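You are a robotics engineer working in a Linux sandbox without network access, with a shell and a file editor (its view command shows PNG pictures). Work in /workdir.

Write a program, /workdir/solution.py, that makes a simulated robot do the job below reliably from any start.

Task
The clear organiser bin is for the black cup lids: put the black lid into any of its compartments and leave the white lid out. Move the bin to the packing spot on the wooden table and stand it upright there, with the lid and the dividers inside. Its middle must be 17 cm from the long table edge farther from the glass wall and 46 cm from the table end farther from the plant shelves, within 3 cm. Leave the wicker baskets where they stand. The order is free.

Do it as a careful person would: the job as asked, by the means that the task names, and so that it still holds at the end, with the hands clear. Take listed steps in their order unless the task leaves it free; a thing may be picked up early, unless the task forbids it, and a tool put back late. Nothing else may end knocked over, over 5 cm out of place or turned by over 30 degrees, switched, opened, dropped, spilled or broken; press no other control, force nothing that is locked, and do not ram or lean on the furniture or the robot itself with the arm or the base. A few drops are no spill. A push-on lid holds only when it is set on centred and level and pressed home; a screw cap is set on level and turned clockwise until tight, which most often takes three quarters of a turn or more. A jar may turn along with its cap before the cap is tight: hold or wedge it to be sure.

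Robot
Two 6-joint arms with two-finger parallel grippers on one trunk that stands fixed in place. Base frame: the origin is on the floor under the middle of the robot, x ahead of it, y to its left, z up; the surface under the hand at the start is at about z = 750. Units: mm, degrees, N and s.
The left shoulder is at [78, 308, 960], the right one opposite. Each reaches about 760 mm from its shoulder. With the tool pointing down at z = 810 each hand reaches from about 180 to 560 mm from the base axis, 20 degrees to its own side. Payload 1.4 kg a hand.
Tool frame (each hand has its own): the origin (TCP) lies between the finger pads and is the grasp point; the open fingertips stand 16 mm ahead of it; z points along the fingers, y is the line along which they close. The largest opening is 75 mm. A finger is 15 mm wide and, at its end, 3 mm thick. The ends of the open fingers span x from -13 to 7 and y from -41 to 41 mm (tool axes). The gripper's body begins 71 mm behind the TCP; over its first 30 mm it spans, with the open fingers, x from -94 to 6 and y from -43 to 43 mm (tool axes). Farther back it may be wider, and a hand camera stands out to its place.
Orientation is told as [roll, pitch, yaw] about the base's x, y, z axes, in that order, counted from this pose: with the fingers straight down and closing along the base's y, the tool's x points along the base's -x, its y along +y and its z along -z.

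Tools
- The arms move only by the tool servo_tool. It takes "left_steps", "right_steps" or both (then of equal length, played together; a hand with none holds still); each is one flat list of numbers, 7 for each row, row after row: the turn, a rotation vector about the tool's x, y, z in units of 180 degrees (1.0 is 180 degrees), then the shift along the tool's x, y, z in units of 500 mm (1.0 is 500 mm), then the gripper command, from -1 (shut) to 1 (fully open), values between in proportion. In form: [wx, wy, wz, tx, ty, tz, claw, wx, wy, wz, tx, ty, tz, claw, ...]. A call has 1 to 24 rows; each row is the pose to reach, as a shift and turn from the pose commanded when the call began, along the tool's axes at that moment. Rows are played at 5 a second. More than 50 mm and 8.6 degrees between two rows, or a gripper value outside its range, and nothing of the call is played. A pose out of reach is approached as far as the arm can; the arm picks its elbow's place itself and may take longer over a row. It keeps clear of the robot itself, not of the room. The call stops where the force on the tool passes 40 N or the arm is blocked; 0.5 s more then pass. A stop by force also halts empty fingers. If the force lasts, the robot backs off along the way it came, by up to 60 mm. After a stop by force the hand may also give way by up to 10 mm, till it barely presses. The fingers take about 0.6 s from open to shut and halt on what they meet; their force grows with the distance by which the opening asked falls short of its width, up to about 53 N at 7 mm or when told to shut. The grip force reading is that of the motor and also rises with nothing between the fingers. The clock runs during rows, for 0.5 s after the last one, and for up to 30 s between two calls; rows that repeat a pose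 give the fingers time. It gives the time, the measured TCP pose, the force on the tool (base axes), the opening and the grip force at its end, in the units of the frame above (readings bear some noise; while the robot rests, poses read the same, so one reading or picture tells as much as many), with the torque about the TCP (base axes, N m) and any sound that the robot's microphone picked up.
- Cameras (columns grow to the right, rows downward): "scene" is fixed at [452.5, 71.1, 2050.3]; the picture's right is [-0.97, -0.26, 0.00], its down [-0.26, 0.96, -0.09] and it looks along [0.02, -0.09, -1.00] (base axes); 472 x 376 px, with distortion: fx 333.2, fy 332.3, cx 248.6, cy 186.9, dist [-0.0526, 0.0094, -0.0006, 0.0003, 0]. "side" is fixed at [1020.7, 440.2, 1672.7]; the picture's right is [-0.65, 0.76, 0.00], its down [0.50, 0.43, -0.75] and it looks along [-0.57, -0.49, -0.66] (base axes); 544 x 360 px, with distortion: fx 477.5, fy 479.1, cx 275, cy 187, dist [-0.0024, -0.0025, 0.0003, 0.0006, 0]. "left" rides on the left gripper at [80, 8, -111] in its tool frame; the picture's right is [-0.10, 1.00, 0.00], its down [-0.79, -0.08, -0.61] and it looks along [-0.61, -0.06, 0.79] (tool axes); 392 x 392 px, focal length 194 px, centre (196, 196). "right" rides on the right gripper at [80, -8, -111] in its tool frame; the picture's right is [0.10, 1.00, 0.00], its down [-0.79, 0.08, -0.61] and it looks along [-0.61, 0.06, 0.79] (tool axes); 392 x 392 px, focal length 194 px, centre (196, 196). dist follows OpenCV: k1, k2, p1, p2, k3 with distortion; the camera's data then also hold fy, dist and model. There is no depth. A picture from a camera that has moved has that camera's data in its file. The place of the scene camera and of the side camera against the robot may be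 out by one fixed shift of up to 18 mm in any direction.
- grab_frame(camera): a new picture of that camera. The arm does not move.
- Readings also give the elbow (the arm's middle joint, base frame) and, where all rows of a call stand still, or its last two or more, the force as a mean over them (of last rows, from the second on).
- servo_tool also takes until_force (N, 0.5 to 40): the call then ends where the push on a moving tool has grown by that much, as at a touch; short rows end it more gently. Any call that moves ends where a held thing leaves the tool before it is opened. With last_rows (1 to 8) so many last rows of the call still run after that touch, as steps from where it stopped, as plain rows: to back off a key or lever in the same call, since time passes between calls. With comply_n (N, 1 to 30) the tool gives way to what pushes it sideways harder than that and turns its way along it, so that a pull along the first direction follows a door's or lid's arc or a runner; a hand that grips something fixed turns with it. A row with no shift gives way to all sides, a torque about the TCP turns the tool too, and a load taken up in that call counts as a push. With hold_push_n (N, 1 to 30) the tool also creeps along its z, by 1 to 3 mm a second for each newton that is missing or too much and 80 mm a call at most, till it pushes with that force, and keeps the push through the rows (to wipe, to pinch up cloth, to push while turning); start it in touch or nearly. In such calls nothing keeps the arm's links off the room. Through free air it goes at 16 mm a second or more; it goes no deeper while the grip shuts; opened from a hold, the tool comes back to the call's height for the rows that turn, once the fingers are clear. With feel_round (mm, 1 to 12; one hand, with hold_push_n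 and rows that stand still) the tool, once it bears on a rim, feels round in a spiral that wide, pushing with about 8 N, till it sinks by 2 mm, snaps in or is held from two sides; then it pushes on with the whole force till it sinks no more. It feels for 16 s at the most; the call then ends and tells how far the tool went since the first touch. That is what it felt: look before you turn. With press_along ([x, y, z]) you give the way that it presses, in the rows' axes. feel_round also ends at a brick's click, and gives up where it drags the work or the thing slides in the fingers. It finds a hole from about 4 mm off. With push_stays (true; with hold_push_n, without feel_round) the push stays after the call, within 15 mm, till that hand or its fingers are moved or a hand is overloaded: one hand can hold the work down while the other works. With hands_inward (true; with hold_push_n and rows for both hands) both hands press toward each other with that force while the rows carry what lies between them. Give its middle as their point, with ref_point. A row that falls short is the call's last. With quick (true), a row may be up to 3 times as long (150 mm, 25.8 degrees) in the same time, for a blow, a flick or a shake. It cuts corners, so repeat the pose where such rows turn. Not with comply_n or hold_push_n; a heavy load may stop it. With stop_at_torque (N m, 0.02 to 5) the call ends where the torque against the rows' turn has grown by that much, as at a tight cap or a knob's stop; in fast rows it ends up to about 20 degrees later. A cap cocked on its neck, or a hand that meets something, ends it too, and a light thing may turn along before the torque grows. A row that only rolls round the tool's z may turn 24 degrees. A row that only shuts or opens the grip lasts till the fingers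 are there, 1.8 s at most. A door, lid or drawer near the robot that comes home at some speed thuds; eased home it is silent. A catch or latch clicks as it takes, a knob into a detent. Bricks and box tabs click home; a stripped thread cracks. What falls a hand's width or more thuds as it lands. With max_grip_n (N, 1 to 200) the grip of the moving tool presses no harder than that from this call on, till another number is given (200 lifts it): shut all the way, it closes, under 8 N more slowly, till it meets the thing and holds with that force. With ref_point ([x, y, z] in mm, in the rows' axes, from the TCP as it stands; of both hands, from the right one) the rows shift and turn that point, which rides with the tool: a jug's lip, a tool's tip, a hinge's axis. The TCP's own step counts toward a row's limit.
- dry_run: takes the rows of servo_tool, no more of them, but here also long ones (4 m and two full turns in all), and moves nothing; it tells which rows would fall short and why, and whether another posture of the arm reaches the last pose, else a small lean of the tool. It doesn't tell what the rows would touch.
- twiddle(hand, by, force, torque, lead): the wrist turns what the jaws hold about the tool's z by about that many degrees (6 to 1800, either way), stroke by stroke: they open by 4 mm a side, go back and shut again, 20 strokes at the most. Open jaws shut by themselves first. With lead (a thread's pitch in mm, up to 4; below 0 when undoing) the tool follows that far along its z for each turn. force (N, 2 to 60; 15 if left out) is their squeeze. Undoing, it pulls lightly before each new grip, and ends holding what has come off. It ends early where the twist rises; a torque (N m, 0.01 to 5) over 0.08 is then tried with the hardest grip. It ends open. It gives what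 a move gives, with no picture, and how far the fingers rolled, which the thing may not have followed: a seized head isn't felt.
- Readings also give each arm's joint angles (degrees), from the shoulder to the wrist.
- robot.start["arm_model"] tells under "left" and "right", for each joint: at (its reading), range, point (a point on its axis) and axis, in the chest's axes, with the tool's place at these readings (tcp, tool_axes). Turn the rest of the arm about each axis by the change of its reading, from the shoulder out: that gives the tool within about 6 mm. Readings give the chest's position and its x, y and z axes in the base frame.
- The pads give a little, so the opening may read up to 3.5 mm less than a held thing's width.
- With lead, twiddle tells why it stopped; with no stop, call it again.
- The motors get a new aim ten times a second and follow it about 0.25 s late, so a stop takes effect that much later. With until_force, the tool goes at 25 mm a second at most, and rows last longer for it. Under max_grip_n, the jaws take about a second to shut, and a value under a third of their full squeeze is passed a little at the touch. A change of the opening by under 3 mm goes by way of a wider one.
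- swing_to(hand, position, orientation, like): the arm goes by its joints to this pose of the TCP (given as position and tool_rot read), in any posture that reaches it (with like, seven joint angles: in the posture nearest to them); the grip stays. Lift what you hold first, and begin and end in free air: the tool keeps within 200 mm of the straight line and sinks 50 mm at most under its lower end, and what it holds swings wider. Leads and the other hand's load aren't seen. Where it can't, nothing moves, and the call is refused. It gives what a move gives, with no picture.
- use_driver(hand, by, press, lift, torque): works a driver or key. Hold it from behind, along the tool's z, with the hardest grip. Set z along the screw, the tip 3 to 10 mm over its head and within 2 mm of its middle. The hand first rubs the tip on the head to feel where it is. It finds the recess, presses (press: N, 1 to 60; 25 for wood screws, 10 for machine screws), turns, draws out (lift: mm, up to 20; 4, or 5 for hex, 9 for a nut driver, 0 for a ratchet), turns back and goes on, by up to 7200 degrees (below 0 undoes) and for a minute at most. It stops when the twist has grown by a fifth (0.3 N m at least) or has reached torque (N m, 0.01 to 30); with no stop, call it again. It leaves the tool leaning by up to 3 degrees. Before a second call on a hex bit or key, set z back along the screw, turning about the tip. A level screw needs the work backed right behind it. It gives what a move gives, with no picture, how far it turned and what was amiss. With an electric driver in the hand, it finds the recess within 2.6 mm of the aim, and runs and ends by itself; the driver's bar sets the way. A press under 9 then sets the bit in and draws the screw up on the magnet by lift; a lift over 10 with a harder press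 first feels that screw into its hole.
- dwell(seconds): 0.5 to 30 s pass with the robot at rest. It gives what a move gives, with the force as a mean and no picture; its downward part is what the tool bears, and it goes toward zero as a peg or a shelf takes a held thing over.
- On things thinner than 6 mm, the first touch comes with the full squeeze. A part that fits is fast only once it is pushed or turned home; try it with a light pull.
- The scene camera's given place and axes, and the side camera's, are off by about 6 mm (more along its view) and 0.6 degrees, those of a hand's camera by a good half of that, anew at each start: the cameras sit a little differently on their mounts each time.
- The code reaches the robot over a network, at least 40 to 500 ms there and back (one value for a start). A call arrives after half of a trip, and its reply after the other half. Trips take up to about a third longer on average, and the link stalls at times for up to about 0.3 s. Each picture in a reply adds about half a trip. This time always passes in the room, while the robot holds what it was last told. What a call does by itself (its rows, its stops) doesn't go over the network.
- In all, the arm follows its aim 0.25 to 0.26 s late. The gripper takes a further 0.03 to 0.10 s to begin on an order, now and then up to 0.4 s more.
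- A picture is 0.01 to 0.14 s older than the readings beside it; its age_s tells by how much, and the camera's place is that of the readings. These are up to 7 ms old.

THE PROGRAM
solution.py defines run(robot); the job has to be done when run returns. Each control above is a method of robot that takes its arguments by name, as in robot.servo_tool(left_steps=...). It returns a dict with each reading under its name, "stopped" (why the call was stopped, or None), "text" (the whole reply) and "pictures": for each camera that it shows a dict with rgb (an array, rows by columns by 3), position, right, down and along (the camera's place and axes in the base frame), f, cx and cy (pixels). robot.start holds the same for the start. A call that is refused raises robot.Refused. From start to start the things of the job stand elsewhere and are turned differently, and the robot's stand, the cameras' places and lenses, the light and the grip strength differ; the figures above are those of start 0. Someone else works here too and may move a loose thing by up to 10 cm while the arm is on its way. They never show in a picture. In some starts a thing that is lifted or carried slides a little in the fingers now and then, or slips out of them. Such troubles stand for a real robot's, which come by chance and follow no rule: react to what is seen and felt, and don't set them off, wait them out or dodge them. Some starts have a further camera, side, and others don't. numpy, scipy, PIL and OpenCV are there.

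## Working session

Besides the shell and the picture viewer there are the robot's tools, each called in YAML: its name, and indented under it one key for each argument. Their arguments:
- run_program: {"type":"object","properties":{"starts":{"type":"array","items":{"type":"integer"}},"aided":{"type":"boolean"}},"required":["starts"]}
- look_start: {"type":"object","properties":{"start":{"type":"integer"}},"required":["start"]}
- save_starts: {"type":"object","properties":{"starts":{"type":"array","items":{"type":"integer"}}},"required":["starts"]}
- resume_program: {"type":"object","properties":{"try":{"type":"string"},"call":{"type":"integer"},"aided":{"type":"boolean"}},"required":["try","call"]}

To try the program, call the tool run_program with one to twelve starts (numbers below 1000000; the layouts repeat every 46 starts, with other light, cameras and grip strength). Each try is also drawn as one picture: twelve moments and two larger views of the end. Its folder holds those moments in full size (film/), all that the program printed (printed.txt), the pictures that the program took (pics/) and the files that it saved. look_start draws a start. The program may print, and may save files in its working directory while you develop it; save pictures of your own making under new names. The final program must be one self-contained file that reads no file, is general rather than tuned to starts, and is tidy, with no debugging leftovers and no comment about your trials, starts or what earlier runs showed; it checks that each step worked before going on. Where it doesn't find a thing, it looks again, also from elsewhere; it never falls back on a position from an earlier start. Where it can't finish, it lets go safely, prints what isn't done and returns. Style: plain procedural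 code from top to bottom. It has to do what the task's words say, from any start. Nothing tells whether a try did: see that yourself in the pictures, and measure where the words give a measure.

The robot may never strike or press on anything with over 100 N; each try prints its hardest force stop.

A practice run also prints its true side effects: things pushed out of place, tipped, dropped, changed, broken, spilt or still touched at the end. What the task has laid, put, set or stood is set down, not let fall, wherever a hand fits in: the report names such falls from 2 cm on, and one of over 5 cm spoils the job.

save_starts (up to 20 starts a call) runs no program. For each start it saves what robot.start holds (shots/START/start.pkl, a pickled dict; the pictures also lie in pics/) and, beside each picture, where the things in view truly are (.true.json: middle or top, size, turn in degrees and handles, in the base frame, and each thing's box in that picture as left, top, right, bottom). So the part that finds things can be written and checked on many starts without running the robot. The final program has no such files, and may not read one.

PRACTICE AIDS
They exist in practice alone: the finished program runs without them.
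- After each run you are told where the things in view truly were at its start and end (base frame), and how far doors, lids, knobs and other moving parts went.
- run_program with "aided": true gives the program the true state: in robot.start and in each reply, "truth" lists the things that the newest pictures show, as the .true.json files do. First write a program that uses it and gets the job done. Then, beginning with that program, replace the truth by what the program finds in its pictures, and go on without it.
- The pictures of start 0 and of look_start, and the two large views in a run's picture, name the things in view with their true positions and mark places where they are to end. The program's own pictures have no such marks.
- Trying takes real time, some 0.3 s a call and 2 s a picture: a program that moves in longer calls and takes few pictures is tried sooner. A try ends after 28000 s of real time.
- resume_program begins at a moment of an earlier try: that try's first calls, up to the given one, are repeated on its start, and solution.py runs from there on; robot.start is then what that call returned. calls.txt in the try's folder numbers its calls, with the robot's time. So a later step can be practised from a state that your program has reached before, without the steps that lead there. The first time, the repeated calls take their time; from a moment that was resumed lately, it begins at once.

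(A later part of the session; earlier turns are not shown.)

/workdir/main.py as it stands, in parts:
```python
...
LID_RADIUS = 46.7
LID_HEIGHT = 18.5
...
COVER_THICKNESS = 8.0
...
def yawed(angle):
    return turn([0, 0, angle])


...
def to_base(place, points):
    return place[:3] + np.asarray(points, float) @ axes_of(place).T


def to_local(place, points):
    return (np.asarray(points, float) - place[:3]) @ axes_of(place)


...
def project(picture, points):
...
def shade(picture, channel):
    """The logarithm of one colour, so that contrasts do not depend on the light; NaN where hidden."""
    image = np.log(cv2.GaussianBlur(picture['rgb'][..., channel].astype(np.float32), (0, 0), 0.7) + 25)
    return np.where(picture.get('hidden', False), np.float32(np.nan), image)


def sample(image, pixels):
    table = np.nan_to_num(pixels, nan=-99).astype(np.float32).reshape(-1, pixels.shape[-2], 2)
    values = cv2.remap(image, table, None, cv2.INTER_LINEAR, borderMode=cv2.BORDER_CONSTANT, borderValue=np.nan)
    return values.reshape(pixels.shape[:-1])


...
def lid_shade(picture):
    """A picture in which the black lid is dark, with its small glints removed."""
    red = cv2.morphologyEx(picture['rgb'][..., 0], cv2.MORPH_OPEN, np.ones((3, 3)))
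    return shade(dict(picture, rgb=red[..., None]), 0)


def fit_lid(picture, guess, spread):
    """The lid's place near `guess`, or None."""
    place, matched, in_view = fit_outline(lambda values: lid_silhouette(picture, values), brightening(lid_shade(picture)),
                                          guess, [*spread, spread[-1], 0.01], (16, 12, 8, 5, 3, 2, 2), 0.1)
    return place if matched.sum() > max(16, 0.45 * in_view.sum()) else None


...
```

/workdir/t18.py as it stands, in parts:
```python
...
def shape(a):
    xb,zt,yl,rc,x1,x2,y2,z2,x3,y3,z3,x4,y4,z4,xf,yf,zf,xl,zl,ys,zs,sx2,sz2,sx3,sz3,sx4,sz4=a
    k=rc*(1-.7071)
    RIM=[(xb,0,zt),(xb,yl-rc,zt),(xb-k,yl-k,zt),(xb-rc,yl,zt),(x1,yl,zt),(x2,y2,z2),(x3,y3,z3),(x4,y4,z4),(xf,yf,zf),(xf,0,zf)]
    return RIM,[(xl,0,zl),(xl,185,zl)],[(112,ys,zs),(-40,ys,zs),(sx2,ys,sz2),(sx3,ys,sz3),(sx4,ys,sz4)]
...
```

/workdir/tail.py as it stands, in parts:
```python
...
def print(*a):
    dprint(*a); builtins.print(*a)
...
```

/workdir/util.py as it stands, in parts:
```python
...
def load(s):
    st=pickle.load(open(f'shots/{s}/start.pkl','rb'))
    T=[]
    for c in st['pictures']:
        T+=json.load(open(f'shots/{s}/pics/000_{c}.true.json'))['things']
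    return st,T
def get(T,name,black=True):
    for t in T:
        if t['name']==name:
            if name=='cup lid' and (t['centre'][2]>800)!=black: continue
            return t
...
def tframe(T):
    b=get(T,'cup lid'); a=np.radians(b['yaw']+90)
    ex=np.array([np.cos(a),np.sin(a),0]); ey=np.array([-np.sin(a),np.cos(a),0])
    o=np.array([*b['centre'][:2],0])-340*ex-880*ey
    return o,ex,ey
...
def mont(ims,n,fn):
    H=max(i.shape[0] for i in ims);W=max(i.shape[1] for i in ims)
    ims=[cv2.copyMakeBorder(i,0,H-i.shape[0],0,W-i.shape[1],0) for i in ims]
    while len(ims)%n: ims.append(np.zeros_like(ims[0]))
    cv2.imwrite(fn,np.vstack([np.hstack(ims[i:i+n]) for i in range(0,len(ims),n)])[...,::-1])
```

```bash
cd /workdir && cat tail.py mk.sh lg.sh util.py resume.py showg.py t39.py; ls; ls runs
```

```text
# ======== development wrapper ========
import pickle, time, sys
np.set_printoptions(linewidth=220, suppress=True, precision=1)
import builtins
_log = open('log.txt', 'w', buffering=1)
def dprint(*a): builtins.print(*a, file=_log)
D = SimpleNamespace(n=0, truth={}, bot=None, depth=0)
class Spy:
    def __init__(s, r): s.r = r; s.start = r.start; s.Refused = r.Refused; s.note(r.start)
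    def note(s, rep):
        for t in rep.get('truth', []):
            k = t['name']
            if k == 'cup lid':
                if 'white' not in D.truth and t['centre'][2] < 800 or 'white' in D.truth and np.linalg.norm(np.array(t['centre']) - D.truth['white']['centre']) < 3: k = 'white'
                else: k = 'black'
            if k in ('black', 'clear organiser bin', 'large basket lid', 'large lidded basket'):
                o = D.truth.get(k)
                if o is None or np.linalg.norm(np.array(o['centre']) - t['centre']) > 1.5 or abs(o['tilt'] - t['tilt']) > 1: dprint('      TRUE', k, t['centre'], 'yaw', t['yaw'], 'tilt', t['tilt'], t.get('foot_top_z'))
                else: continue
            D.truth[k] = t
    def servo_tool(s, **kw):
        rep = s.r.servo_tool(**kw); D.n += 1; h = 'left' if 'left_steps' in kw else 'right'
        dprint('%3d' % D.n, '%.0fs' % rep['time'], sys._getframe(2).f_code.co_name, h, len(kw[h + '_steps']) // 7, 'p', rep[h + '_position'], 'F', rep[h + '_wrist_force'], 'open', rep[h + '_opening'], rep[h + '_grasp_force'], 'q', np.round(np.array(rep[h + '_joint angles'])[JOINTS]).astype(int), rep['stopped'] or '', rep.get('sound') or '')
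        return rep
    def grab_frame(s, camera):
        rep = s.r.grab_frame(camera=camera); D.n += 1; s.note(rep); D.rep = rep
        return rep
    def __getattr__(s, k): return getattr(s.r, k)
def _wrap(name, show):
    f = globals()[name]
    def g(*a, **k):
        r = f(*a, **k); show(r, a); return r
    globals()[name] = g
def _look(r, a):
    bot = a[0]; pickle.dump(dict(pic=r, cam=a[1], reading={k: v for k, v in bot.reading.items() if k != 'pictures'}, truth=dict(D.truth), mount={h: dict(m, rgb=np.zeros((392, 392, 0))) for h, m in bot.mount.items()}, shift=bot.camera_shift), open('g%03d_%s.pkl' % (D.n, a[1]), 'wb'))
def _say(name): return lambda r, a: dprint('    %d' % D.n, name, r)
def _moved(r, a):
    p = tool_pose(a[0], a[1]); dprint('        err', p[0] - a[2][0], turn_vector(p[1] @ a[2][1].T))
def _cal(r, a): dprint('    shift', a[0].camera_shift['left'], round(a[0].finger_match, 2))
_wrap('look', _look); _wrap('move', _moved); _wrap('swing', _moved); _wrap('calibrate_on_fingers', _cal)
for _n in ('fit_bin', 'clear_of_robot', 'fit_lid', 'find_lid', 'find_cover_edge', 'find_near_edge', 'find_right_end', 'survey', 'choose_grip', 'held_lid_middle'): _wrap(_n, _say(_n))
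def print(*a):
    dprint(*a); builtins.print(*a)
_run = run
def run(robot):
    _run(Spy(robot))
#!/bin/bash
cat main.py tail.py "$@" > solution.py
#!/bin/bash
# lg.sh run from to : log lines between call numbers
awk -v a=$2 -v b=$3 '{ if ($1 ~ /^[0-9]+$/) n=$1; if (n>=a && n<=b) print }' runs/$1/log.txt | grep -v "shift" | sed -e 's/np.float64//g' -e 's/  */ /g' -e 's/\([0-9]\.[0-9]\)[0-9]*/\1/g' | awk '/^ err/{printf " %s",$0;next}{printf "\n%s",$0}' | cut -c1-210; echo
import json,pickle,os,cv2,numpy as np
def load(s):
    st=pickle.load(open(f'shots/{s}/start.pkl','rb'))
    T=[]
    for c in st['pictures']:
        T+=json.load(open(f'shots/{s}/pics/000_{c}.true.json'))['things']
    return st,T
def get(T,name,black=True):
    for t in T:
        if t['name']==name:
            if name=='cup lid' and (t['centre'][2]>800)!=black: continue
            return t
def project(p,P):
    d=np.asarray(P,float)-p['position']
    z=d@p['along']; z=np.where(z>1,z,np.nan)
    x=d@p['right']/z; y=d@p['down']/z
    if 'dist' in p:
        k1,k2,p1,p2,k3=p['dist']; r2=x*x+y*y
        g=1+k1*r2+k2*r2**2+k3*r2**3
        x,y=x*g+2*p1*x*y+p2*(r2+2*x*x), y*g+p1*(r2+2*y*y)+2*p2*x*y
    return np.stack([p['cx']+p['f']*x,p['cy']+p.get('fy',p['f'])*y],-1)
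def tframe(T):
    b=get(T,'cup lid'); a=np.radians(b['yaw']+90)
    ex=np.array([np.cos(a),np.sin(a),0]); ey=np.array([-np.sin(a),np.cos(a),0])
    o=np.array([*b['centre'][:2],0])-340*ex-880*ey
    return o,ex,ey
def ortho(p,o,ex,ey,z,xr,yr,res):
    xs=np.arange(xr[1],xr[0],-res); ys=np.arange(yr[1],yr[0],-res)
    P=o+xs[:,None,None]*ex+ys[None,:,None]*ey+np.array([0,0,z])
    uv=np.nan_to_num(project(p,P),nan=-9).astype(np.float32)
    return cv2.remap(p['rgb'],uv[...,0],uv[...,1],cv2.INTER_CUBIC)
def mont(ims,n,fn):
    H=max(i.shape[0] for i in ims);W=max(i.shape[1] for i in ims)
    ims=[cv2.copyMakeBorder(i,0,H-i.shape[0],0,W-i.shape[1],0) for i in ims]
    while len(ims)%n: ims.append(np.zeros_like(ims[0]))
    cv2.imwrite(fn,np.vstack([np.hstack(ims[i:i+n]) for i in range(0,len(ims),n)])[...,::-1])

def resumed(robot, start, table=None):
    spy = Spy(robot); st = pickle.load(open('/workdir/shots/%d/start.pkl' % start, 'rb')); spy.start = st
    bot = connect(spy); calibrate_on_fingers(bot, st['pictures']['left'])
    bot.reading = robot.dwell(seconds=0.5)
    for h in SIDES: bot.aim[h] = tool_pose(bot, h); bot.opening[h] = FULL_OPENING if bot.reading[h + '_opening'] > 70 else bot.reading[h + '_opening']
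    return bot
def resync(bot, hand, pose):
    like = np.insert(solve_arm(bot, hand, pose)[0], 2, 0)
    bot.reading = bot.robot.swing_to(hand=hand, position=pose[0].tolist(), orientation=Rotation.from_matrix(pose[1] @ TOOL_DOWN).as_euler('xyz', degrees=True).tolist(), like=like.tolist())
    bot.aim[hand] = pose; D.n += 1
    p = tool_pose(bot, hand); dprint('resync err', p[0] - pose[0], turn_vector(p[1] @ pose[1].T), bot.reading['text'][:300])
import sys,glob
from util import *
sc=float(sys.argv[1]); n=int(sys.argv[2]); ims=[]
for pat in sys.argv[3:]:
    for f in sorted(glob.glob('runs/'+pat+'.pkl')):
        im=pickle.load(open(f,'rb'))['pic']['rgb']; im=np.uint8(255*(im/255.)**0.8)
        im=cv2.resize(im,None,fx=sc,fy=sc,interpolation=cv2.INTER_CUBIC)
        cv2.putText(im,f[5:-4],(5,18),0,0.5,(255,255,0),1); ims.append(im)
mont(ims,n,'v/a.png'); print(len(ims))
from util import mont
import glob,pickle,sys
exec(open('main.py').read())
ims=[];ms=[]
for r in sys.argv[1:]:
    d=pickle.load(open(sorted(glob.glob(f'runs/{r}/g*_scene.pkl'))[-1],'rb')); picture=d['pic']
    rgb = cv2.GaussianBlur(picture['rgb'].astype(np.float32), (0, 0), 0.7)
    warmth = rgb[..., 0] - rgb[..., 2]
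    wood = np.median(rgb[warmth >= np.percentile(warmth, 90), 0])
    dark = (rgb[..., 0] < 0.45 * wood) & (warmth < 0.08 * wood) & ~picture['hidden']
    u,v=np.int32(project(picture,d['truth']['black']['centre'])); sl=np.s_[max(0,v-45):v+45,max(0,u-45):u+45]
    print(r,wood,rgb[v-3:v+3,u-3:u+3].mean((0,1)))
    ims+=[cv2.resize(picture['rgb'][sl],None,fx=4,fy=4,interpolation=cv2.INTER_CUBIC)];ms+=[cv2.resize(np.dstack([np.uint8(dark)[sl]*255]*3),None,fx=4,fy=4,interpolation=0)]
mont(ims+ms,len(ims),'v/a.png')
dev.py
e1.py
e2.py
e3.py
e4.py
e5.py
lg.sh
lib0.py
main.py
mk.sh
mont.py
pics
resume.py
runs
shots
show.py
showg.py
solution.py
start0
summ.py
t1.py
t10.py
t11.py
t12.py
t13.py
t14.py
t15.py
t16.py
t17.py
t18.py
t19.py
t2.py
t20.py
t21.py
t22.py
t23.py
t24.py
t3.py
t30.py
t31.py
t32.py
t33.py
t34.py
t35.py
t36.py
t37.py
t38.py
t39.py
t4.py
t5.py
t6.py
t7.py
t8.py
t9.py
tail.py
util.py
v
vis0.py
vis1.py
002_start1
004_start0
005_start0
006_start2
006_start6
007_start13
007_start24
007_start7
008_start12
008_start3
008_start34
008_start9
009_start12
009_start29
009_start3
009_start9
010_start12
010_start29
010_start3
010_start9
011_start3
012_start3
013_start12
014_start0
014_start1
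014_start12
014_start29
014_start3
014_start9
```

View /workdir/start0/pics/000_side.png

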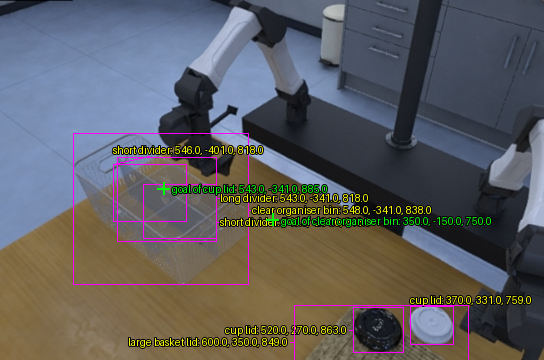

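View /workdir/start0/pics/000_scene.png

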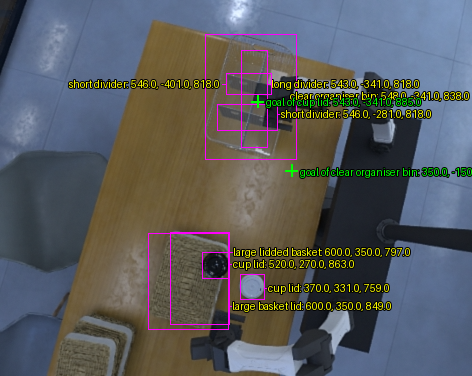

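```bash
cd /workdir && ls runs/014_start29 runs/014_start29/film shots | head -120; cat shots/0/pics/000_scene.true.json | head -80; nproc; free -g
```

```text
runs/014_start29:
calls.txt
film
film.png
g003_scene.pkl
g006_scene.pkl
g007_scene.pkl
g008_scene.pkl
g010_right.pkl
g012_right.pkl
g015_scene.pkl
g017_scene.pkl
g019_scene.pkl
g021_scene.pkl
g028_scene.pkl
g030_left.pkl
g032_left.pkl
g035_scene.pkl
g037_left.pkl
g039_left.pkl
g041_left.pkl
g043_left.pkl
g045_left.pkl
g047_left.pkl
g049_left.pkl
g051_left.pkl
g053_left.pkl
g055_left.pkl
g057_left.pkl
g059_left.pkl
g061_left.pkl
g063_left.pkl
g066_left.pkl
g068_left.pkl
g070_left.pkl
g072_left.pkl
g074_left.pkl
g077_scene.pkl
g079_left.pkl
g081_scene.pkl
g083_left.pkl
g085_left.pkl
g087_left.pkl
g089_left.pkl
g091_left.pkl
g093_left.pkl
g096_scene.pkl
g098_left.pkl
g100_left.pkl
g102_left.pkl
g104_left.pkl
g106_left.pkl
g108_left.pkl
g111_scene.pkl
g113_left.pkl
log.txt
pics
printed.txt
solution.py

runs/014_start29/film:
00_0s.png
01_10s.png
02_29s.png
03_34s.png
04_43s.png
05_67s.png
06_80s.png
07_103s.png
08_116s.png
09_137s.png
10_165s.png
11_188s.png

shots:
0
1
10
11
12
13
14
15
16
17
18
19
2
20
21
22
23
24
25
26
27
28
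29
3
30
31
32
33
34
35
36
37
39
4
5
6
7
8
9
{"time_s": 0.0, "things": [{"name": "cup lid", "centre": [520.0, 270.0, 863.0], "size": [94.0, 93.0, 19.0], "yaw": -90.0, "tilt": 0, "foot_top_z": [853.0, 872.0], "box": [202, 252, 229, 278]}, {"name": "clear organiser bin", "centre": [548.0, -341.0, 838.0], "size": [395.0, 250.0, 176.0], "yaw": -90.0, "tilt": 0, "foot_top_z": [750.0, 926.0], "handles": [[555.0, -145.0, 910.0], [555.0, -537.0, 910.0]], "box": [205, 34, 296, 159]}, {"name": "wooden table", "top": [620.0, 100.0, 750.0], "size": [1360.0, 800.0], "yaw": -90.0}, {"name": "long divider", "centre": [543.0, -341.0, 818.0], "size": [378.0, 3.0, 128.0], "yaw": -90.0, "tilt": 0, "foot_top_z": [754.0, 882.0], "box": [241, 50, 267, 147]}, {"name": "short divider", "centre": [546.0, -281.0, 818.0], "size": [236.0, 3.0, 128.0], "yaw": 0.0, "tilt": 0, "foot_top_z": [754.0, 882.0], "box": [217, 104, 277, 130]}, {"name": "cup lid", "centre": [370.0, 331.0, 759.0], "size": [94.0, 93.0, 19.0], "yaw": -90.0, "tilt": 0, "foot_top_z": [750.0, 769.0], "box": [240, 274, 264, 299]}, {"name": "short divider", "centre": [546.0, -401.0, 818.0], "size": [236.0, 3.0, 128.0], "yaw": 0.0, "tilt": 0, "foot_top_z": [754.0, 882.0], "box": [226, 73, 271, 94]}, {"name": "large basket lid", "centre": [600.0, 350.0, 849.0], "size": [300.0, 220.0, 8.0], "yaw": -90.0, "tilt": 0, "foot_top_z": [845.0, 853.0], "box": [148, 233, 228, 329]}, {"name": "large lidded basket", "centre": [600.0, 350.0, 797.0], "size": [300.0, 220.0, 95.0], "yaw": -90.0, "tilt": 0, "foot_top_z": [750.0, 845.0], "box": [170, 232, 229, 324]}]}2
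               total        used        free      shared  buff/cache   available
Mem:               3           0           3           0           0           3
Swap:              0           0           0
```

```bash
cd /workdir && cat > t40.py <<'EOF'
from util import mont,load,get
import glob,pickle,sys
exec(open('main.py').read())
ims=[]
def crop(picture,c,label):
    u,v=np.int32(project(picture,c)); im=cv2.copyMakeBorder(picture['rgb'],30,30,30,30,0)[v+30-24:v+30+24,u+30-24:u+30+24]
    if im.shape[:2]!=(48,48): return
    im=cv2.resize(im,None,fx=3,fy=3,interpolation=cv2.INTER_CUBIC); cv2.putText(im,label,(2,12),0,0.4,(255,255,0),1); ims.append(im)
for s in list(range(38))+[39]:
    st,T=load(s); b=get(T,'cup lid')
    if b: crop(st['pictures']['scene'],b['centre'],str(s))
for r in sorted(glob.glob('runs/01[04]*')):
    f=sorted(glob.glob(r+'/g*_scene.pkl'))[-1]
    d=pickle.load(open(f,'rb'))
    if 'black' in d['truth']: crop(d['pic'],d['truth']['black']['centre'],r[5:])
mont(ims,10,'v/a.png')
EOF
python t40.py
```

```text
(no output)
```

View /workdir/v/a.png

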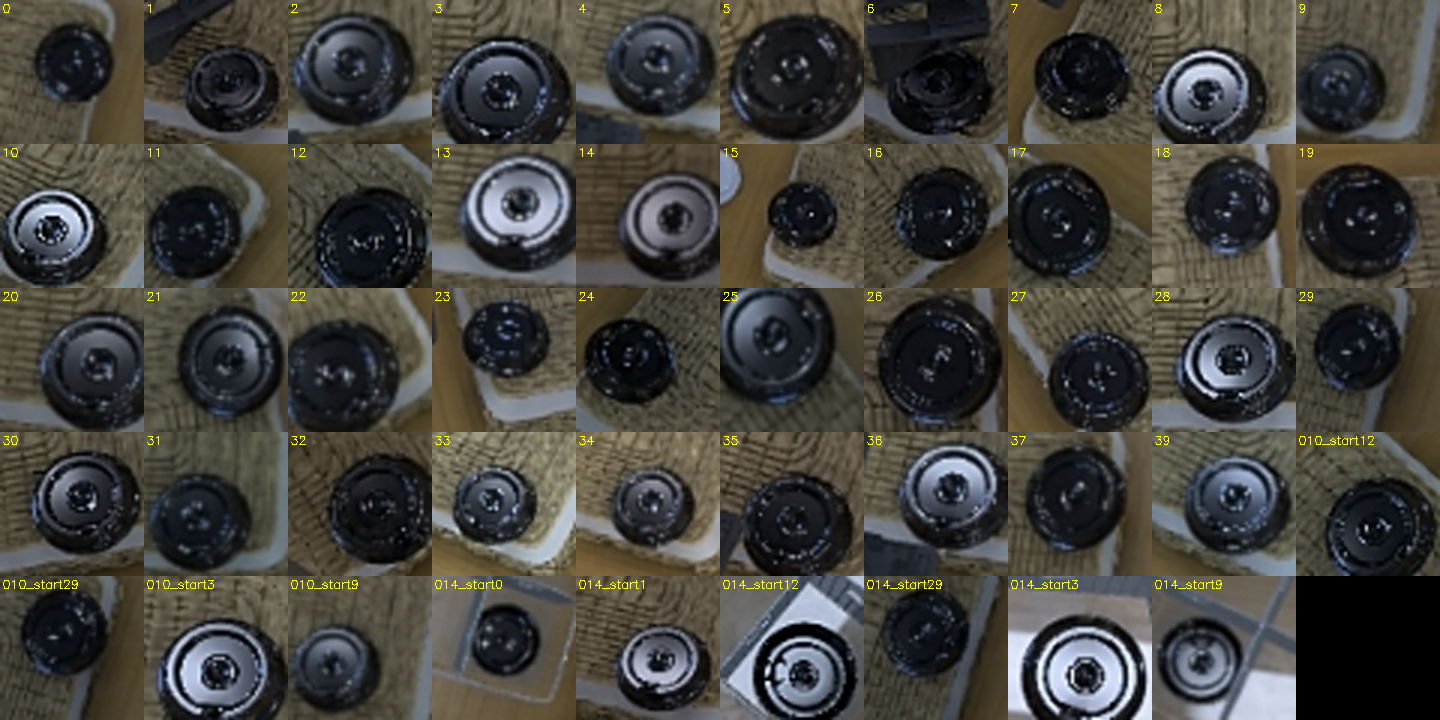

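```bash
cd /workdir && cat > t41.py <<'EOF'
from util import mont,load,get,tframe
import glob,pickle,sys,time
exec(open('main.py').read())
def ring_scores(picture, table, z):
    image, step = lid_shade(picture), 4
    grid = np.stack(np.meshgrid(np.arange(-60, 860, step), np.arange(-60, 1420, step), [0], indexing='ij'), -1)[:, :, 0]
    points = to_base(np.r_[table[:2], z, table[3:]], grid)
    view = sample(image, project(picture, points + [0,0,6]))
    seen = np.isfinite(view)
    score = 0
    for angle in np.arange(0, 360, 15):
        ring = [np.roll(view, np.int32(np.round(yawed(angle)[:2, 0] * r / step)), (0, 1)) for r in (37, 43, 55, 60)]
        score = score + np.clip(np.nan_to_num(np.fmin(*ring[2:]) - np.fmin(*ring[:2])), -0.1, 0.5) / 24
    return cv2.blur(score,(3,3)), points
def test(picture, table, c, label, zs):
    out=[]
    for z in zs:
        sc,pts=ring_scores(picture,table,z)
        uv=project(picture,pts+[0,0,6]); near=np.linalg.norm(uv-project(picture,c),axis=-1)<picture['f']*70/np.linalg.norm(np.array(c)-picture['position'])
        out.append((sc[near].max() if near.any() else 0, sc[~near].max(), to_local(table,pts[~near][sc[~near].argmax()])[:2]))
    o=np.array([x[:2] for x in out]); k=o[:,1].argmax()
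    print(label,'true %.2f'%o[:,0].max(),'z',zs[o[:,0].argmax()],'(%d)'%(c[2]-9.5),'false %.2f'%o[:,1].max(),out[k][2].round(), '  <<<<' if o[:,0].max()<o[:,1].max()+0.08 else '')
def tab(T):
    o,ex,ey=tframe(T); return np.r_[o[:2],750,0,0,np.degrees(np.arctan2(ex[1],ex[0]))]
for s in list(range(38))+[39]:
    st,T=load(s); b=get(T,'cup lid')
    test(st['pictures']['scene'],tab(T),b['centre'],str(s),[754,853])
for r in sorted(glob.glob('runs/01[04]*')):
    s=int(r.split('start')[1]); st,T=load(s)
    for f in sorted(glob.glob(r+'/g*_scene.pkl'))[-2:]:
        d=pickle.load(open(f,'rb'))
        if 'black' in d['truth']: test(d['pic'],tab(T),d['truth']['black']['centre'],f[5:],[754,853])
    L=open(r+'/log.txt').read().split('\n')
    for l in L:
        if 'find_lid' in l:
            f=r+'/g%03d_left.pkl'%int(l.split()[0])
            try: d=pickle.load(open(f,'rb'))
            except: continue
            if 'black' in d['truth']: test(d['pic'],tab(T),d['truth']['black']['centre'],f[5:],list(range(740,900,15)))
EOF
time python t41.py
```

```text
0 true 0.49 z 853 (853) false 0.32 [ 320. 1200.] 
1 true 0.46 z 853 (853) false 0.28 [-20. 220.] 
2 true 0.45 z 853 (853) false 0.33 [396. 252.] 
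3 true 0.49 z 853 (853) false 0.32 [276. 320.] 
4 true 0.46 z 853 (853) false 0.32 [292. 296.] 
5 true 0.50 z 853 (853) false 0.32 [ 196. 1004.] 
6 true 0.44 z 754 (853) false 0.30 [160. 888.] 
7 true 0.50 z 853 (853) false 0.31 [ 172. 1304.] 
8 true 0.44 z 853 (853) false 0.33 [-24. 188.] 
9 true 0.48 z 853 (853) false 0.30 [284. 512.] 
10 true 0.44 z 853 (853) false 0.31 [312. 328.] 
11 true 0.49 z 853 (853) false 0.42 [-20. 100.]   <<<<
12 true 0.47 z 853 (853) false 0.33 [360. 272.] 
13 true 0.36 z 853 (853) false 0.33 [324. 228.]   <<<<
14 true 0.35 z 853 (853) false 0.33 [ 376. 1060.]   <<<<
15 true 0.50 z 853 (853) false 0.36 [-16. 552.] 
16 true 0.50 z 754 (853) false 0.31 [232. 408.] 
17 true 0.50 z 853 (853) false 0.30 [  8. 684.] 
18 true 0.50 z 853 (853) false 0.29 [-24. 700.] 
19 true 0.50 z 853 (853) false 0.33 [144. 296.] 
20 true 0.47 z 853 (853) false 0.32 [324. 384.] 
21 true 0.49 z 853 (853) false 0.35 [-28.  88.] 
22 true 0.49 z 853 (853) false 0.31 [ 244. 1032.] 
23 true 0.50 z 853 (853) false 0.35 [-20. 532.] 
24 true 0.50 z 853 (853) false 0.32 [ 148. 1296.] 
25 true 0.48 z 853 (853) false 0.29 [108. 140.] 
26 true 0.49 z 754 (853) false 0.33 [176. 952.] 
27 true 0.50 z 754 (853) false 0.34 [172. 356.] 
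28 true 0.45 z 853 (853) false 0.34 [312. 332.] 
29 true 0.50 z 853 (853) false 0.37 [484. 388.] 
30 true 0.50 z 853 (853) false 0.31 [340. 248.] 
31 true 0.48 z 853 (853) false 0.29 [ 316. 1116.] 
32 true 0.49 z 853 (853) false 0.32 [456. 956.] 
33 true 0.47 z 853 (853) false 0.31 [-32. 604.] 
34 true 0.46 z 853 (853) false 0.30 [248. 344.] 
35 true 0.48 z 853 (853) false 0.33 [396. 300.] 
36 true 0.43 z 853 (853) false 0.32 [64. 80.] 
37 true 0.49 z 853 (853) false 0.34 [-20.  96.] 
39 true 0.44 z 853 (853) false 0.32 [380. 316.] 
010_start12/g023_scene.pkl true 0.50 z 853 (853) false 0.24 [-52. 672.] 
010_start12/g033_scene.pkl true 0.50 z 853 (853) false 0.24 [-52. 732.] 
010_start12/g025_left.pkl true 0.49 z 830 (853) false 0.17 [376. 264.] 
010_start12/g035_left.pkl true 0.49 z 845 (853) false 0.17 [804. 728.] 
010_start29/g042_scene.pkl true 0.49 z 853 (853) false 0.26 [-20. 548.] 
010_start29/g047_scene.pkl true 0.49 z 853 (853) false 0.26 [-20. 548.] 
010_start29/g029_left.pkl true 0.00 z 740 (853) false 0.33 [ 468. 1232.]   <<<<
010_start29/g034_left.pkl true 0.03 z 890 (853) false 0.33 [ 504. 1232.]   <<<<
010_start29/g039_left.pkl true 0.00 z 740 (853) false 0.32 [ 468. 1228.]   <<<<
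010_start29/g044_left.pkl true 0.00 z 860 (853) false 0.32 [ 500. 1232.]   <<<<
010_start29/g049_left.pkl true 0.00 z 890 (853) false 0.33 [ 500. 1228.]   <<<<
010_start3/g028_scene.pkl true 0.49 z 853 (853) false 0.18 [-60. 720.] 
010_start3/g038_scene.pkl true 0.49 z 853 (853) false 0.18 [-60. 716.] 
010_start3/g030_left.pkl true 0.50 z 845 (853) false 0.21 [820. 588.] 
010_start3/g040_left.pkl true 0.50 z 845 (853) false 0.19 [808. 752.] 
010_start9/g025_scene.pkl true 0.47 z 853 (853) false 0.25 [ 148. 1304.] 
010_start9/g041_scene.pkl true 0.43 z 853 (853) false 0.25 [ 148. 1304.] 
010_start9/g027_left.pkl true 0.50 z 845 (853) false 0.23 [140. 824.] 
010_start9/g043_left.pkl true 0.50 z 845 (853) false 0.18 [816. 756.] 
014_start0/g025_scene.pkl true 0.49 z 754 (853) false 0.28 [-24. 608.] 
014_start0/g066_scene.pkl true 0.49 z 754 (753) false 0.28 [-24. 608.] 
014_start0/g027_left.pkl true 0.49 z 845 (853) false 0.23 [844. 560.] 
014_start0/g040_left.pkl true 0.49 z 845 (853) false 0.23 [844. 600.] 
014_start1/g029_scene.pkl true 0.42 z 853 (853) false 0.28 [  20. 1048.] 
014_start1/g030_scene.pkl true 0.42 z 853 (853) false 0.28 [  20. 1048.] 
014_start12/g078_scene.pkl true 0.50 z 754 (753) false 0.24 [-52. 728.] 
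014_start12/g079_scene.pkl true 0.50 z 754 (753) false 0.24 [-52. 672.] 
014_start12/g025_left.pkl true 0.49 z 830 (853) false 0.17 [380. 256.] 
014_start12/g032_left.pkl true 0.48 z 830 (853) false 0.18 [820. 648.] 
014_start12/g049_left.pkl true 0.49 z 830 (853) false 0.22 [816. 644.] 
014_start29/g096_scene.pkl true 0.49 z 853 (853) false 0.26 [-20. 548.] 
014_start29/g111_scene.pkl true 0.49 z 853 (853) false 0.26 [-20. 548.] 
014_start29/g030_left.pkl true 0.50 z 845 (853) false 0.23 [-60. 516.] 
014_start29/g037_left.pkl true 0.50 z 845 (853) false 0.23 [200. 824.] 
014_start29/g066_left.pkl true 0.50 z 860 (853) false 0.22 [ 632. 1056.] 
014_start29/g079_left.pkl true 0.50 z 845 (853) false 0.23 [188. 844.] 
014_start29/g083_left.pkl true 0.50 z 860 (853) false 0.23 [188. 844.] 
014_start29/g098_left.pkl true 0.50 z 845 (853) false 0.23 [188. 844.] 
014_start29/g113_left.pkl true 0.49 z 860 (853) false 0.23 [188. 844.] 
014_start3/g073_scene.pkl true 0.48 z 754 (753) false 0.18 [-60. 716.] 
014_start3/g074_scene.pkl true 0.48 z 754 (753) false 0.18 [-60. 716.] 
014_start3/g030_left.pkl true 0.50 z 845 (853) false 0.22 [820. 592.] 
014_start3/g043_left.pkl true 0.50 z 845 (853) false 0.17 [796. 756.] 
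014_start9/g070_scene.pkl true 0.49 z 754 (753) false 0.25 [ 148. 1304.] 
014_start9/g071_scene.pkl true 0.49 z 754 (753) false 0.25 [ 148. 1304.] 
014_start9/g027_left.pkl true 0.49 z 845 (853) false 0.23 [140. 824.] 
014_start9/g040_left.pkl true 0.50 z 845 (853) false 0.17 [296. 936.] 
real	0m23.481s
user	0m22.298s
sys	0m1.203s
```

```bash
cd /workdir && sed -i 's/-0.1, 0.5) \/ 24/-0.3, 0.3) \/ 24 \/ 0.3/; s/(37, 43, 55, 60)/(39, 44, 55, 60)/; s/+0.08 else/+0.2 else/' t41.py && python t41.py | awk '{print $1,$3,$5,$6,$8,$9,$10,$11,$12}' | column -c 200
```

```text
bash: column: command not found
```

```bash
cd /workdir && python t41.py > o.txt; python - <<'EOF'
import re
rows=[(l.split()[0],float(l.split()[2]),float(l.split()[7])) for l in open('/workdir/o.txt') if '010_start29' not in l]
print('lowest true',sorted(rows,key=lambda r:r[1])[:8])
print('highest false',sorted(rows,key=lambda r:-r[2])[:12])
print('highest false parked',sorted([r for r in rows if '/' in r[0]],key=lambda r:-r[2])[:8])
EOF
```

```text
lowest true [('14', 0.8, 0.68), ('13', 0.82, 0.65), ('014_start1/g030_scene.pkl', 0.91, 0.62), ('10', 0.92, 0.61), ('36', 0.92, 0.65), ('39', 0.92, 0.73), ('014_start1/g029_scene.pkl', 0.92, 0.61), ('8', 0.93, 0.66)]
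highest false [('11', 1.0, 0.86), ('15', 1.0, 0.82), ('29', 1.0, 0.82), ('19', 1.0, 0.78), ('23', 1.0, 0.78), ('27', 1.0, 0.77), ('21', 1.0, 0.76), ('33', 0.99, 0.76), ('32', 1.0, 0.74), ('39', 0.92, 0.73), ('26', 1.0, 0.72), ('16', 1.0, 0.7)]
highest false parked [('014_start1/g030_scene.pkl', 0.91, 0.62), ('014_start1/g029_scene.pkl', 0.92, 0.61), ('014_start0/g025_scene.pkl', 1.0, 0.59), ('014_start0/g066_scene.pkl', 1.0, 0.59), ('014_start12/g079_scene.pkl', 1.0, 0.59), ('010_start12/g023_scene.pkl', 1.0, 0.58), ('010_start12/g033_scene.pkl', 1.0, 0.58), ('014_start12/g078_scene.pkl', 1.0, 0.58)]
```

```bash
cd /workdir && python showg.py 1.0 4 '014_start29/g030*' '014_start29/g037*' '014_start29/g066*' '014_start29/g079*' '014_start3/g030*' '014_start3/g043*' '014_start12/g025*' '014_start12/g032*' '014_start0/g027*' '014_start9/g027*' '010_start3/g040*' '010_start12/g035*'
```

```text
12
```

View /workdir/v/a.png

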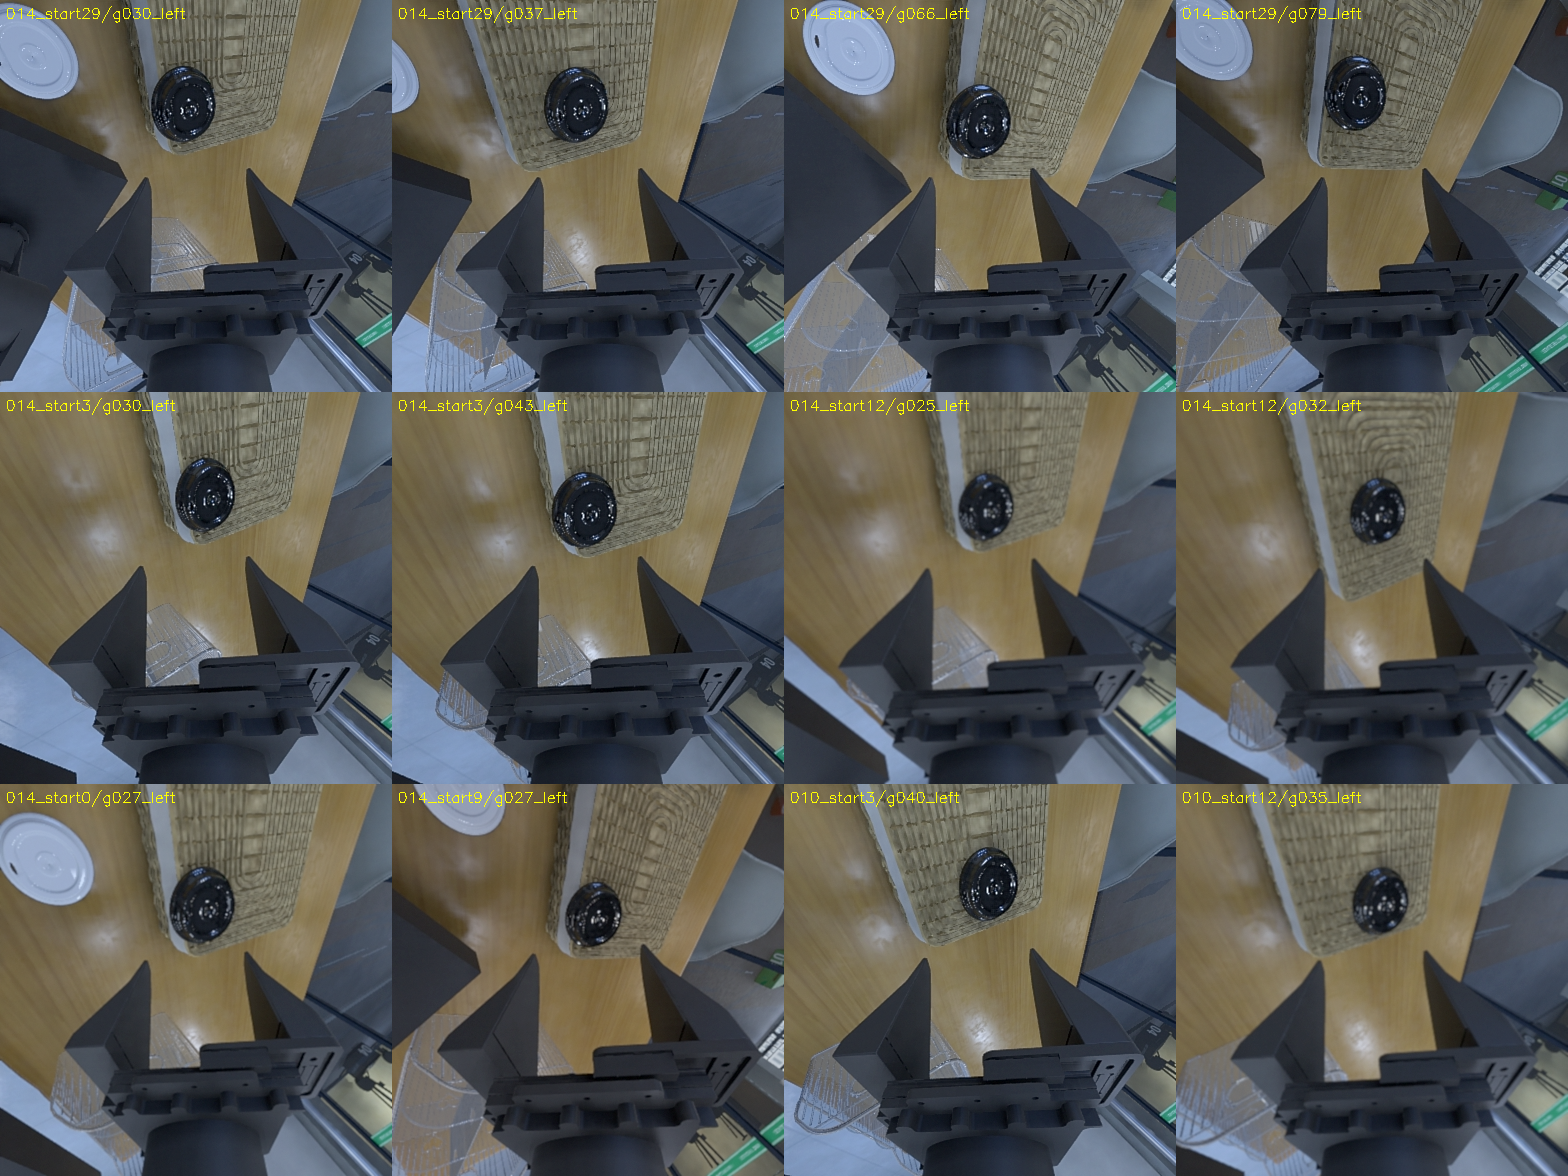

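```bash
cd /workdir && cat > t42.py <<'EOF'
from util import mont,load,get,tframe
import glob,pickle,sys,time
exec(open('main.py').read())
def find_lid(picture, table, heights):
    image, step = lid_shade(picture), 4
    grid = np.stack(np.meshgrid(np.arange(-60, 860, step), np.arange(-60, 1420, step), [0], indexing='ij'), -1)[:, :, 0]
    best, lid = 0.6, None
    for z in heights:
        points = to_base(np.r_[table[:2], z, table[3:]], grid)
        view, score = sample(image, project(picture, points + [0, 0, LID_HEIGHT / 3])), 0
        for angle in range(0, 360, 15):
            shifts = np.int32(np.round(np.outer([39, 44, 54, 59], yawed(angle)[0, :2]) / step))
            ring, outside = np.min([np.roll(view, shift, (0, 1)) for shift in shifts], 0, where=True) if 0 else np.reshape([np.roll(view, shift, (0, 1)) for shift in shifts], (2, 2, *view.shape)).min(1)
            score = score + np.tanh(np.nan_to_num(outside - ring) / 0.3) / 24
        score = np.where(grid[..., 0] > 0, cv2.blur(score, (3, 3)), 0)
        if score.max() > best:
            best, lid = score.max(), np.r_[points.reshape(-1, 3)[score.argmax()], 0, 0, table[5]]
    return lid,best
def edge(picture, lid):
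    red = shade(picture, 0)
    whiteness = shade(picture, 2) - 0.7 * red
    depths = np.arange(-20.0, 200)
    grid = np.stack(np.meshgrid(-depths, np.arange(-200, 201, 5), [-COVER_THICKNESS], indexing='ij'), -1)[:, :, 0]
    beside_lid = np.linalg.norm(grid, axis=2) > LID_RADIUS + 12
    S=[]
    yaws=lid[5] + np.arange(-12, 12.5, 1)
    for yaw in yaws:
        view = np.where(beside_lid, sample(whiteness, project(picture, to_base(np.r_[lid[:5], yaw], grid))), np.nan)
        score = np.clip(np.nan_to_num(view[4:] - view[:-4]), -0.4, 0.4).sum(1)
        S.append(np.convolve(score, [0.25, 0.5, 0.25], 'same'))
    S=np.array(S); m=S.max(0)
    pk=[k for k in range(len(m)) if m[k]==m[max(0,k-12):k+13].max() and m[k]>0.8]
    return [(int(depths[2+k]+3),round(float(m[k]),1),int(yaws[S[:,k].argmax()]-lid[5])) for k in pk]
def tab(T):
    o,ex,ey=tframe(T); return np.r_[o[:2],750,0,0,np.degrees(np.arctan2(ex[1],ex[0]))]
np.set_printoptions(precision=1,suppress=True)
for r in sorted(glob.glob('runs/01[04]*')):
    s=int(r.split('start')[1]); st,T=load(s)
    L=open(r+'/log.txt').read().split('\n')
    for l in L:
        if 'find_lid' in l:
            f=r+'/g%03d_left.pkl'%int(l.split()[0])
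            try: d=pickle.load(open(f,'rb'))
            except: continue
            t=tab(T); t0=time.time(); lid,b=find_lid(d['pic'],t,np.arange(730,890,15)); t0=time.time()-t0
            if lid is None: print(f,'none'); continue
            l2=fit_lid(d['pic'],lid,(20,20,20,3))
            c=d['truth']['black']['centre']; cov=d['truth']['large basket lid']['centre']
            print(f[5:],'%.2f %.1fs'%(b,t0),lid[:3],l2[:3],'true',c,'behind %.0f'%(to_local(t,c)[0]-to_local(t,cov)[0]+110),edge(d['pic'],l2))
EOF
python t42.py
```

```text
010_start12/g025_left.pkl 0.96 0.7s [520. 220. 835.] [522.  218.3 833.1] true [520.0, 220.0, 863.0] behind 30 [(29, 4.4, 0), (78, 1.7, -3), (125, 2.2, 12)]
010_start12/g035_left.pkl 0.97 0.8s [608. 208. 835.] [611.4 206.3 834.9] true [609.0, 207.0, 863.0] behind 119 [(-13, 0.9, -1), (31, 1.2, -1), (48, 1.1, -1), (75, 1.2, -2), (123, 9.0, -1), (156, 1.0, -7)]Traceback (most recent call last):
  File "/workdir/t42.py", line 49, in <module>
    print(f[5:],'%.2f %.1fs'%(b,t0),lid[:3],l2[:3],'true',c,'behind %.0f'%(to_local(t,c)[0]-to_local(t,cov)[0]+110),edge(d['pic'],l2))
                                            ~~^^^^
TypeError: 'NoneType' object is not subscriptable
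```

```bash
cd /workdir && sed -i "s/^            c=d\['truth'\]/            if l2 is None: print(f,b,lid,'nofit'); continue\n            c=d['truth']/" t42.py && python t42.py
```

```text
010_start12/g025_left.pkl 0.96 0.4s [520. 220. 835.] [522.  218.3 833.1] true [520.0, 220.0, 863.0] behind 30 [(29, 4.4, 0), (78, 1.7, -3), (125, 2.2, 12)]
010_start12/g035_left.pkl 0.97 0.4s [608. 208. 835.] [611.4 206.3 834.9] true [609.0, 207.0, 863.0] behind 119 [(-13, 0.9, -1), (31, 1.2, -1), (48, 1.1, -1), (75, 1.2, -2), (123, 9.0, -1), (156, 1.0, -7)]
runs/010_start29/g029_left.pkl 0.6629685 [ 35.6 909.7 820.    0.    0.   45. ] nofit
runs/010_start29/g034_left.pkl 0.6641029 [ 38.4 912.6 820.    0.    0.   45. ] nofit
runs/010_start29/g039_left.pkl 0.6563008 [ 35.6 909.7 820.    0.    0.   45. ] nofit
runs/010_start29/g044_left.pkl 0.6780718 [ 35.6 909.7 820.    0.    0.   45. ] nofit
010_start29/g049_left.pkl 0.69 0.5s [ 38.4 906.9 820. ] [ 46.1 943.  805.1] true [177.0, 559.0, 863.0] behind 30 [(163, 1.4, -5), (199, 1.7, 5)]
010_start3/g030_left.pkl 0.98 0.5s [612. 178. 850.] [619.  174.9 841.3] true [620.0, 170.0, 863.0] behind 30 [(-4, 0.9, 3), (28, 3.9, 4), (80, 1.5, 0), (114, 1.8, 12)]
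010_start3/g040_left.pkl 0.99 0.5s [692. 170. 850.] [699.2 166.5 841.4] true [700.0, 161.0, 863.0] behind 110 [(55, 1.4, 3), (113, 9.3, 2), (137, 1.2, 5)]
010_start9/g027_left.pkl 0.97 0.4s [209.2 591.2 850. ] [213.3 595.3 843.6] true [212.0, 594.0, 863.0] behind 30 [(-5, 1.5, 2), (30, 4.7, 2), (79, 1.0, 1), (142, 3.8, -8), (165, 1.3, -10), (184, 0.8, -7)]
010_start9/g043_left.pkl 0.98 0.6s [226.1 630.8 850. ] [232.1 632.4 845.2] true [228.0, 633.0, 863.0] behind 63 [(-4, 1.6, 3), (67, 9.7, 2), (102, 1.2, 0), (131, 3.3, 12), (154, 3.1, 0)]
014_start0/g027_left.pkl 0.98 0.6s [524. 266. 850.] [524.8 263.6 846.4] true [520.0, 270.0, 863.0] behind 30 [(28, 4.5, 0), (70, 1.2, -3), (103, 3.7, 8)]
014_start0/g040_left.pkl 0.98 0.6s [512. 270. 850.] [514.5 266.1 845.5] true [509.0, 273.0, 863.0] behind 19 [(16, 4.3, 1), (63, 1.5, -2), (93, 3.7, 8)]
014_start12/g025_left.pkl 0.97 0.6s [520. 220. 835.] [521.5 219.1 834. ] true [520.0, 220.0, 863.0] behind 30 [(28, 4.3, 0), (78, 1.7, -3), (123, 2.2, 12)]
014_start12/g032_left.pkl 0.96 0.6s [568. 292. 835.] [570.6 291.5 835.2] true [569.0, 295.0, 863.0] behind 79 [(81, 11.8, -1), (113, 1.0, 1), (148, 0.9, 3)]
014_start12/g049_left.pkl 0.96 0.7s [504. 296. 835.] [505.5 294.9 835.8] true [505.0, 297.0, 863.0] behind 15 [(15, 6.2, -1), (41, 1.5, 12), (60, 1.3, -4), (77, 1.0, 12), (93, 1.0, 2)]
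014_start29/g030_left.pkl 0.99 0.7s [174.2 567.5 850. ] [174.3 567.4 852.3] true [177.0, 559.0, 863.0] behind 30 [(27, 3.2, 1), (65, 1.3, -3), (97, 3.5, 10), (142, 1.1, -12), (176, 0.9, 12)]
014_start29/g037_left.pkl 0.98 0.6s [213.8 618.4 850. ] [216.6 618.3 852.5] true [218.0, 609.0, 863.0] behind 94 [(12, 1.3, 1), (25, 1.2, -2), (49, 1.3, -1), (98, 8.6, -1), (146, 1.9, 9), (169, 2.9, -10)]
014_start29/g066_left.pkl 0.97 0.7s [154.4 564.7 850. ] [154.9 565.4 852.2] true [158.0, 557.0, 863.0] behind 15 [(15, 4.1, -1), (67, 1.1, -3), (114, 3.8, -10)]
014_start29/g079_left.pkl 0.99 0.7s [151.5 612.7 850. ] [152.1 610.5 853.1] true [156.0, 601.0, 863.0] behind 42 [(-10, 1.0, -5), (45, 4.4, -2), (78, 1.2, -3), (126, 4.0, 4), (174, 0.9, 0), (188, 0.9, 6)]
014_start29/g083_left.pkl 0.99 0.7s [151.5 612.7 850. ] [152.1 610.8 853. ] true [156.0, 601.0, 863.0] behind 42 [(-5, 1.0, -3), (45, 4.4, -2), (78, 1.3, -3), (126, 3.9, 4), (160, 0.9, -4), (191, 0.9, 7)]
014_start29/g098_left.pkl 0.99 0.7s [151.5 612.7 850. ] [151.9 610.5 853.1] true [156.0, 601.0, 863.0] behind 42 [(-10, 1.0, -5), (45, 4.4, -2), (78, 1.3, -2), (126, 3.9, 4), (190, 0.9, 9)]
014_start29/g113_left.pkl 0.98 0.7s [151.5 612.7 850. ] [152.  611.3 852.5] true [156.0, 601.0, 863.0] behind 42 [(-5, 1.0, -3), (45, 4.4, -2), (82, 1.3, -5), (126, 4.0, 4), (160, 0.8, -4), (191, 0.9, 7)]
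014_start3/g030_left.pkl 0.98 0.7s [612. 178. 850.] [619.3 174.8 840.9] true [620.0, 170.0, 863.0] behind 30 [(-3, 0.9, 3), (28, 4.2, 4), (79, 1.6, -1), (117, 1.7, 12)]
014_start3/g043_left.pkl 0.98 0.7s [604. 174. 850.] [609.4 170.5 843.1] true [612.0, 167.0, 863.0] behind 22 [(-14, 1.0, 4), (18, 4.0, 5), (65, 1.8, 0), (100, 2.1, 11)]
014_start9/g027_left.pkl 0.97 0.7s [209.2 591.2 850. ] [212.9 595.  843.8] true [212.0, 594.0, 863.0] behind 30 [(-5, 1.5, 2), (30, 4.6, 2), (79, 1.1, 1), (141, 3.6, -8), (184, 0.8, -7)]
014_start9/g040_left.pkl 0.98 0.7s [203.5 585.5 850. ] [203.8 586.7 845.5] true [204.0, 588.0, 863.0] behind 20 [(17, 3.4, 4), (63, 1.2, -2), (100, 3.0, 4), (179, 0.9, 8)]
```

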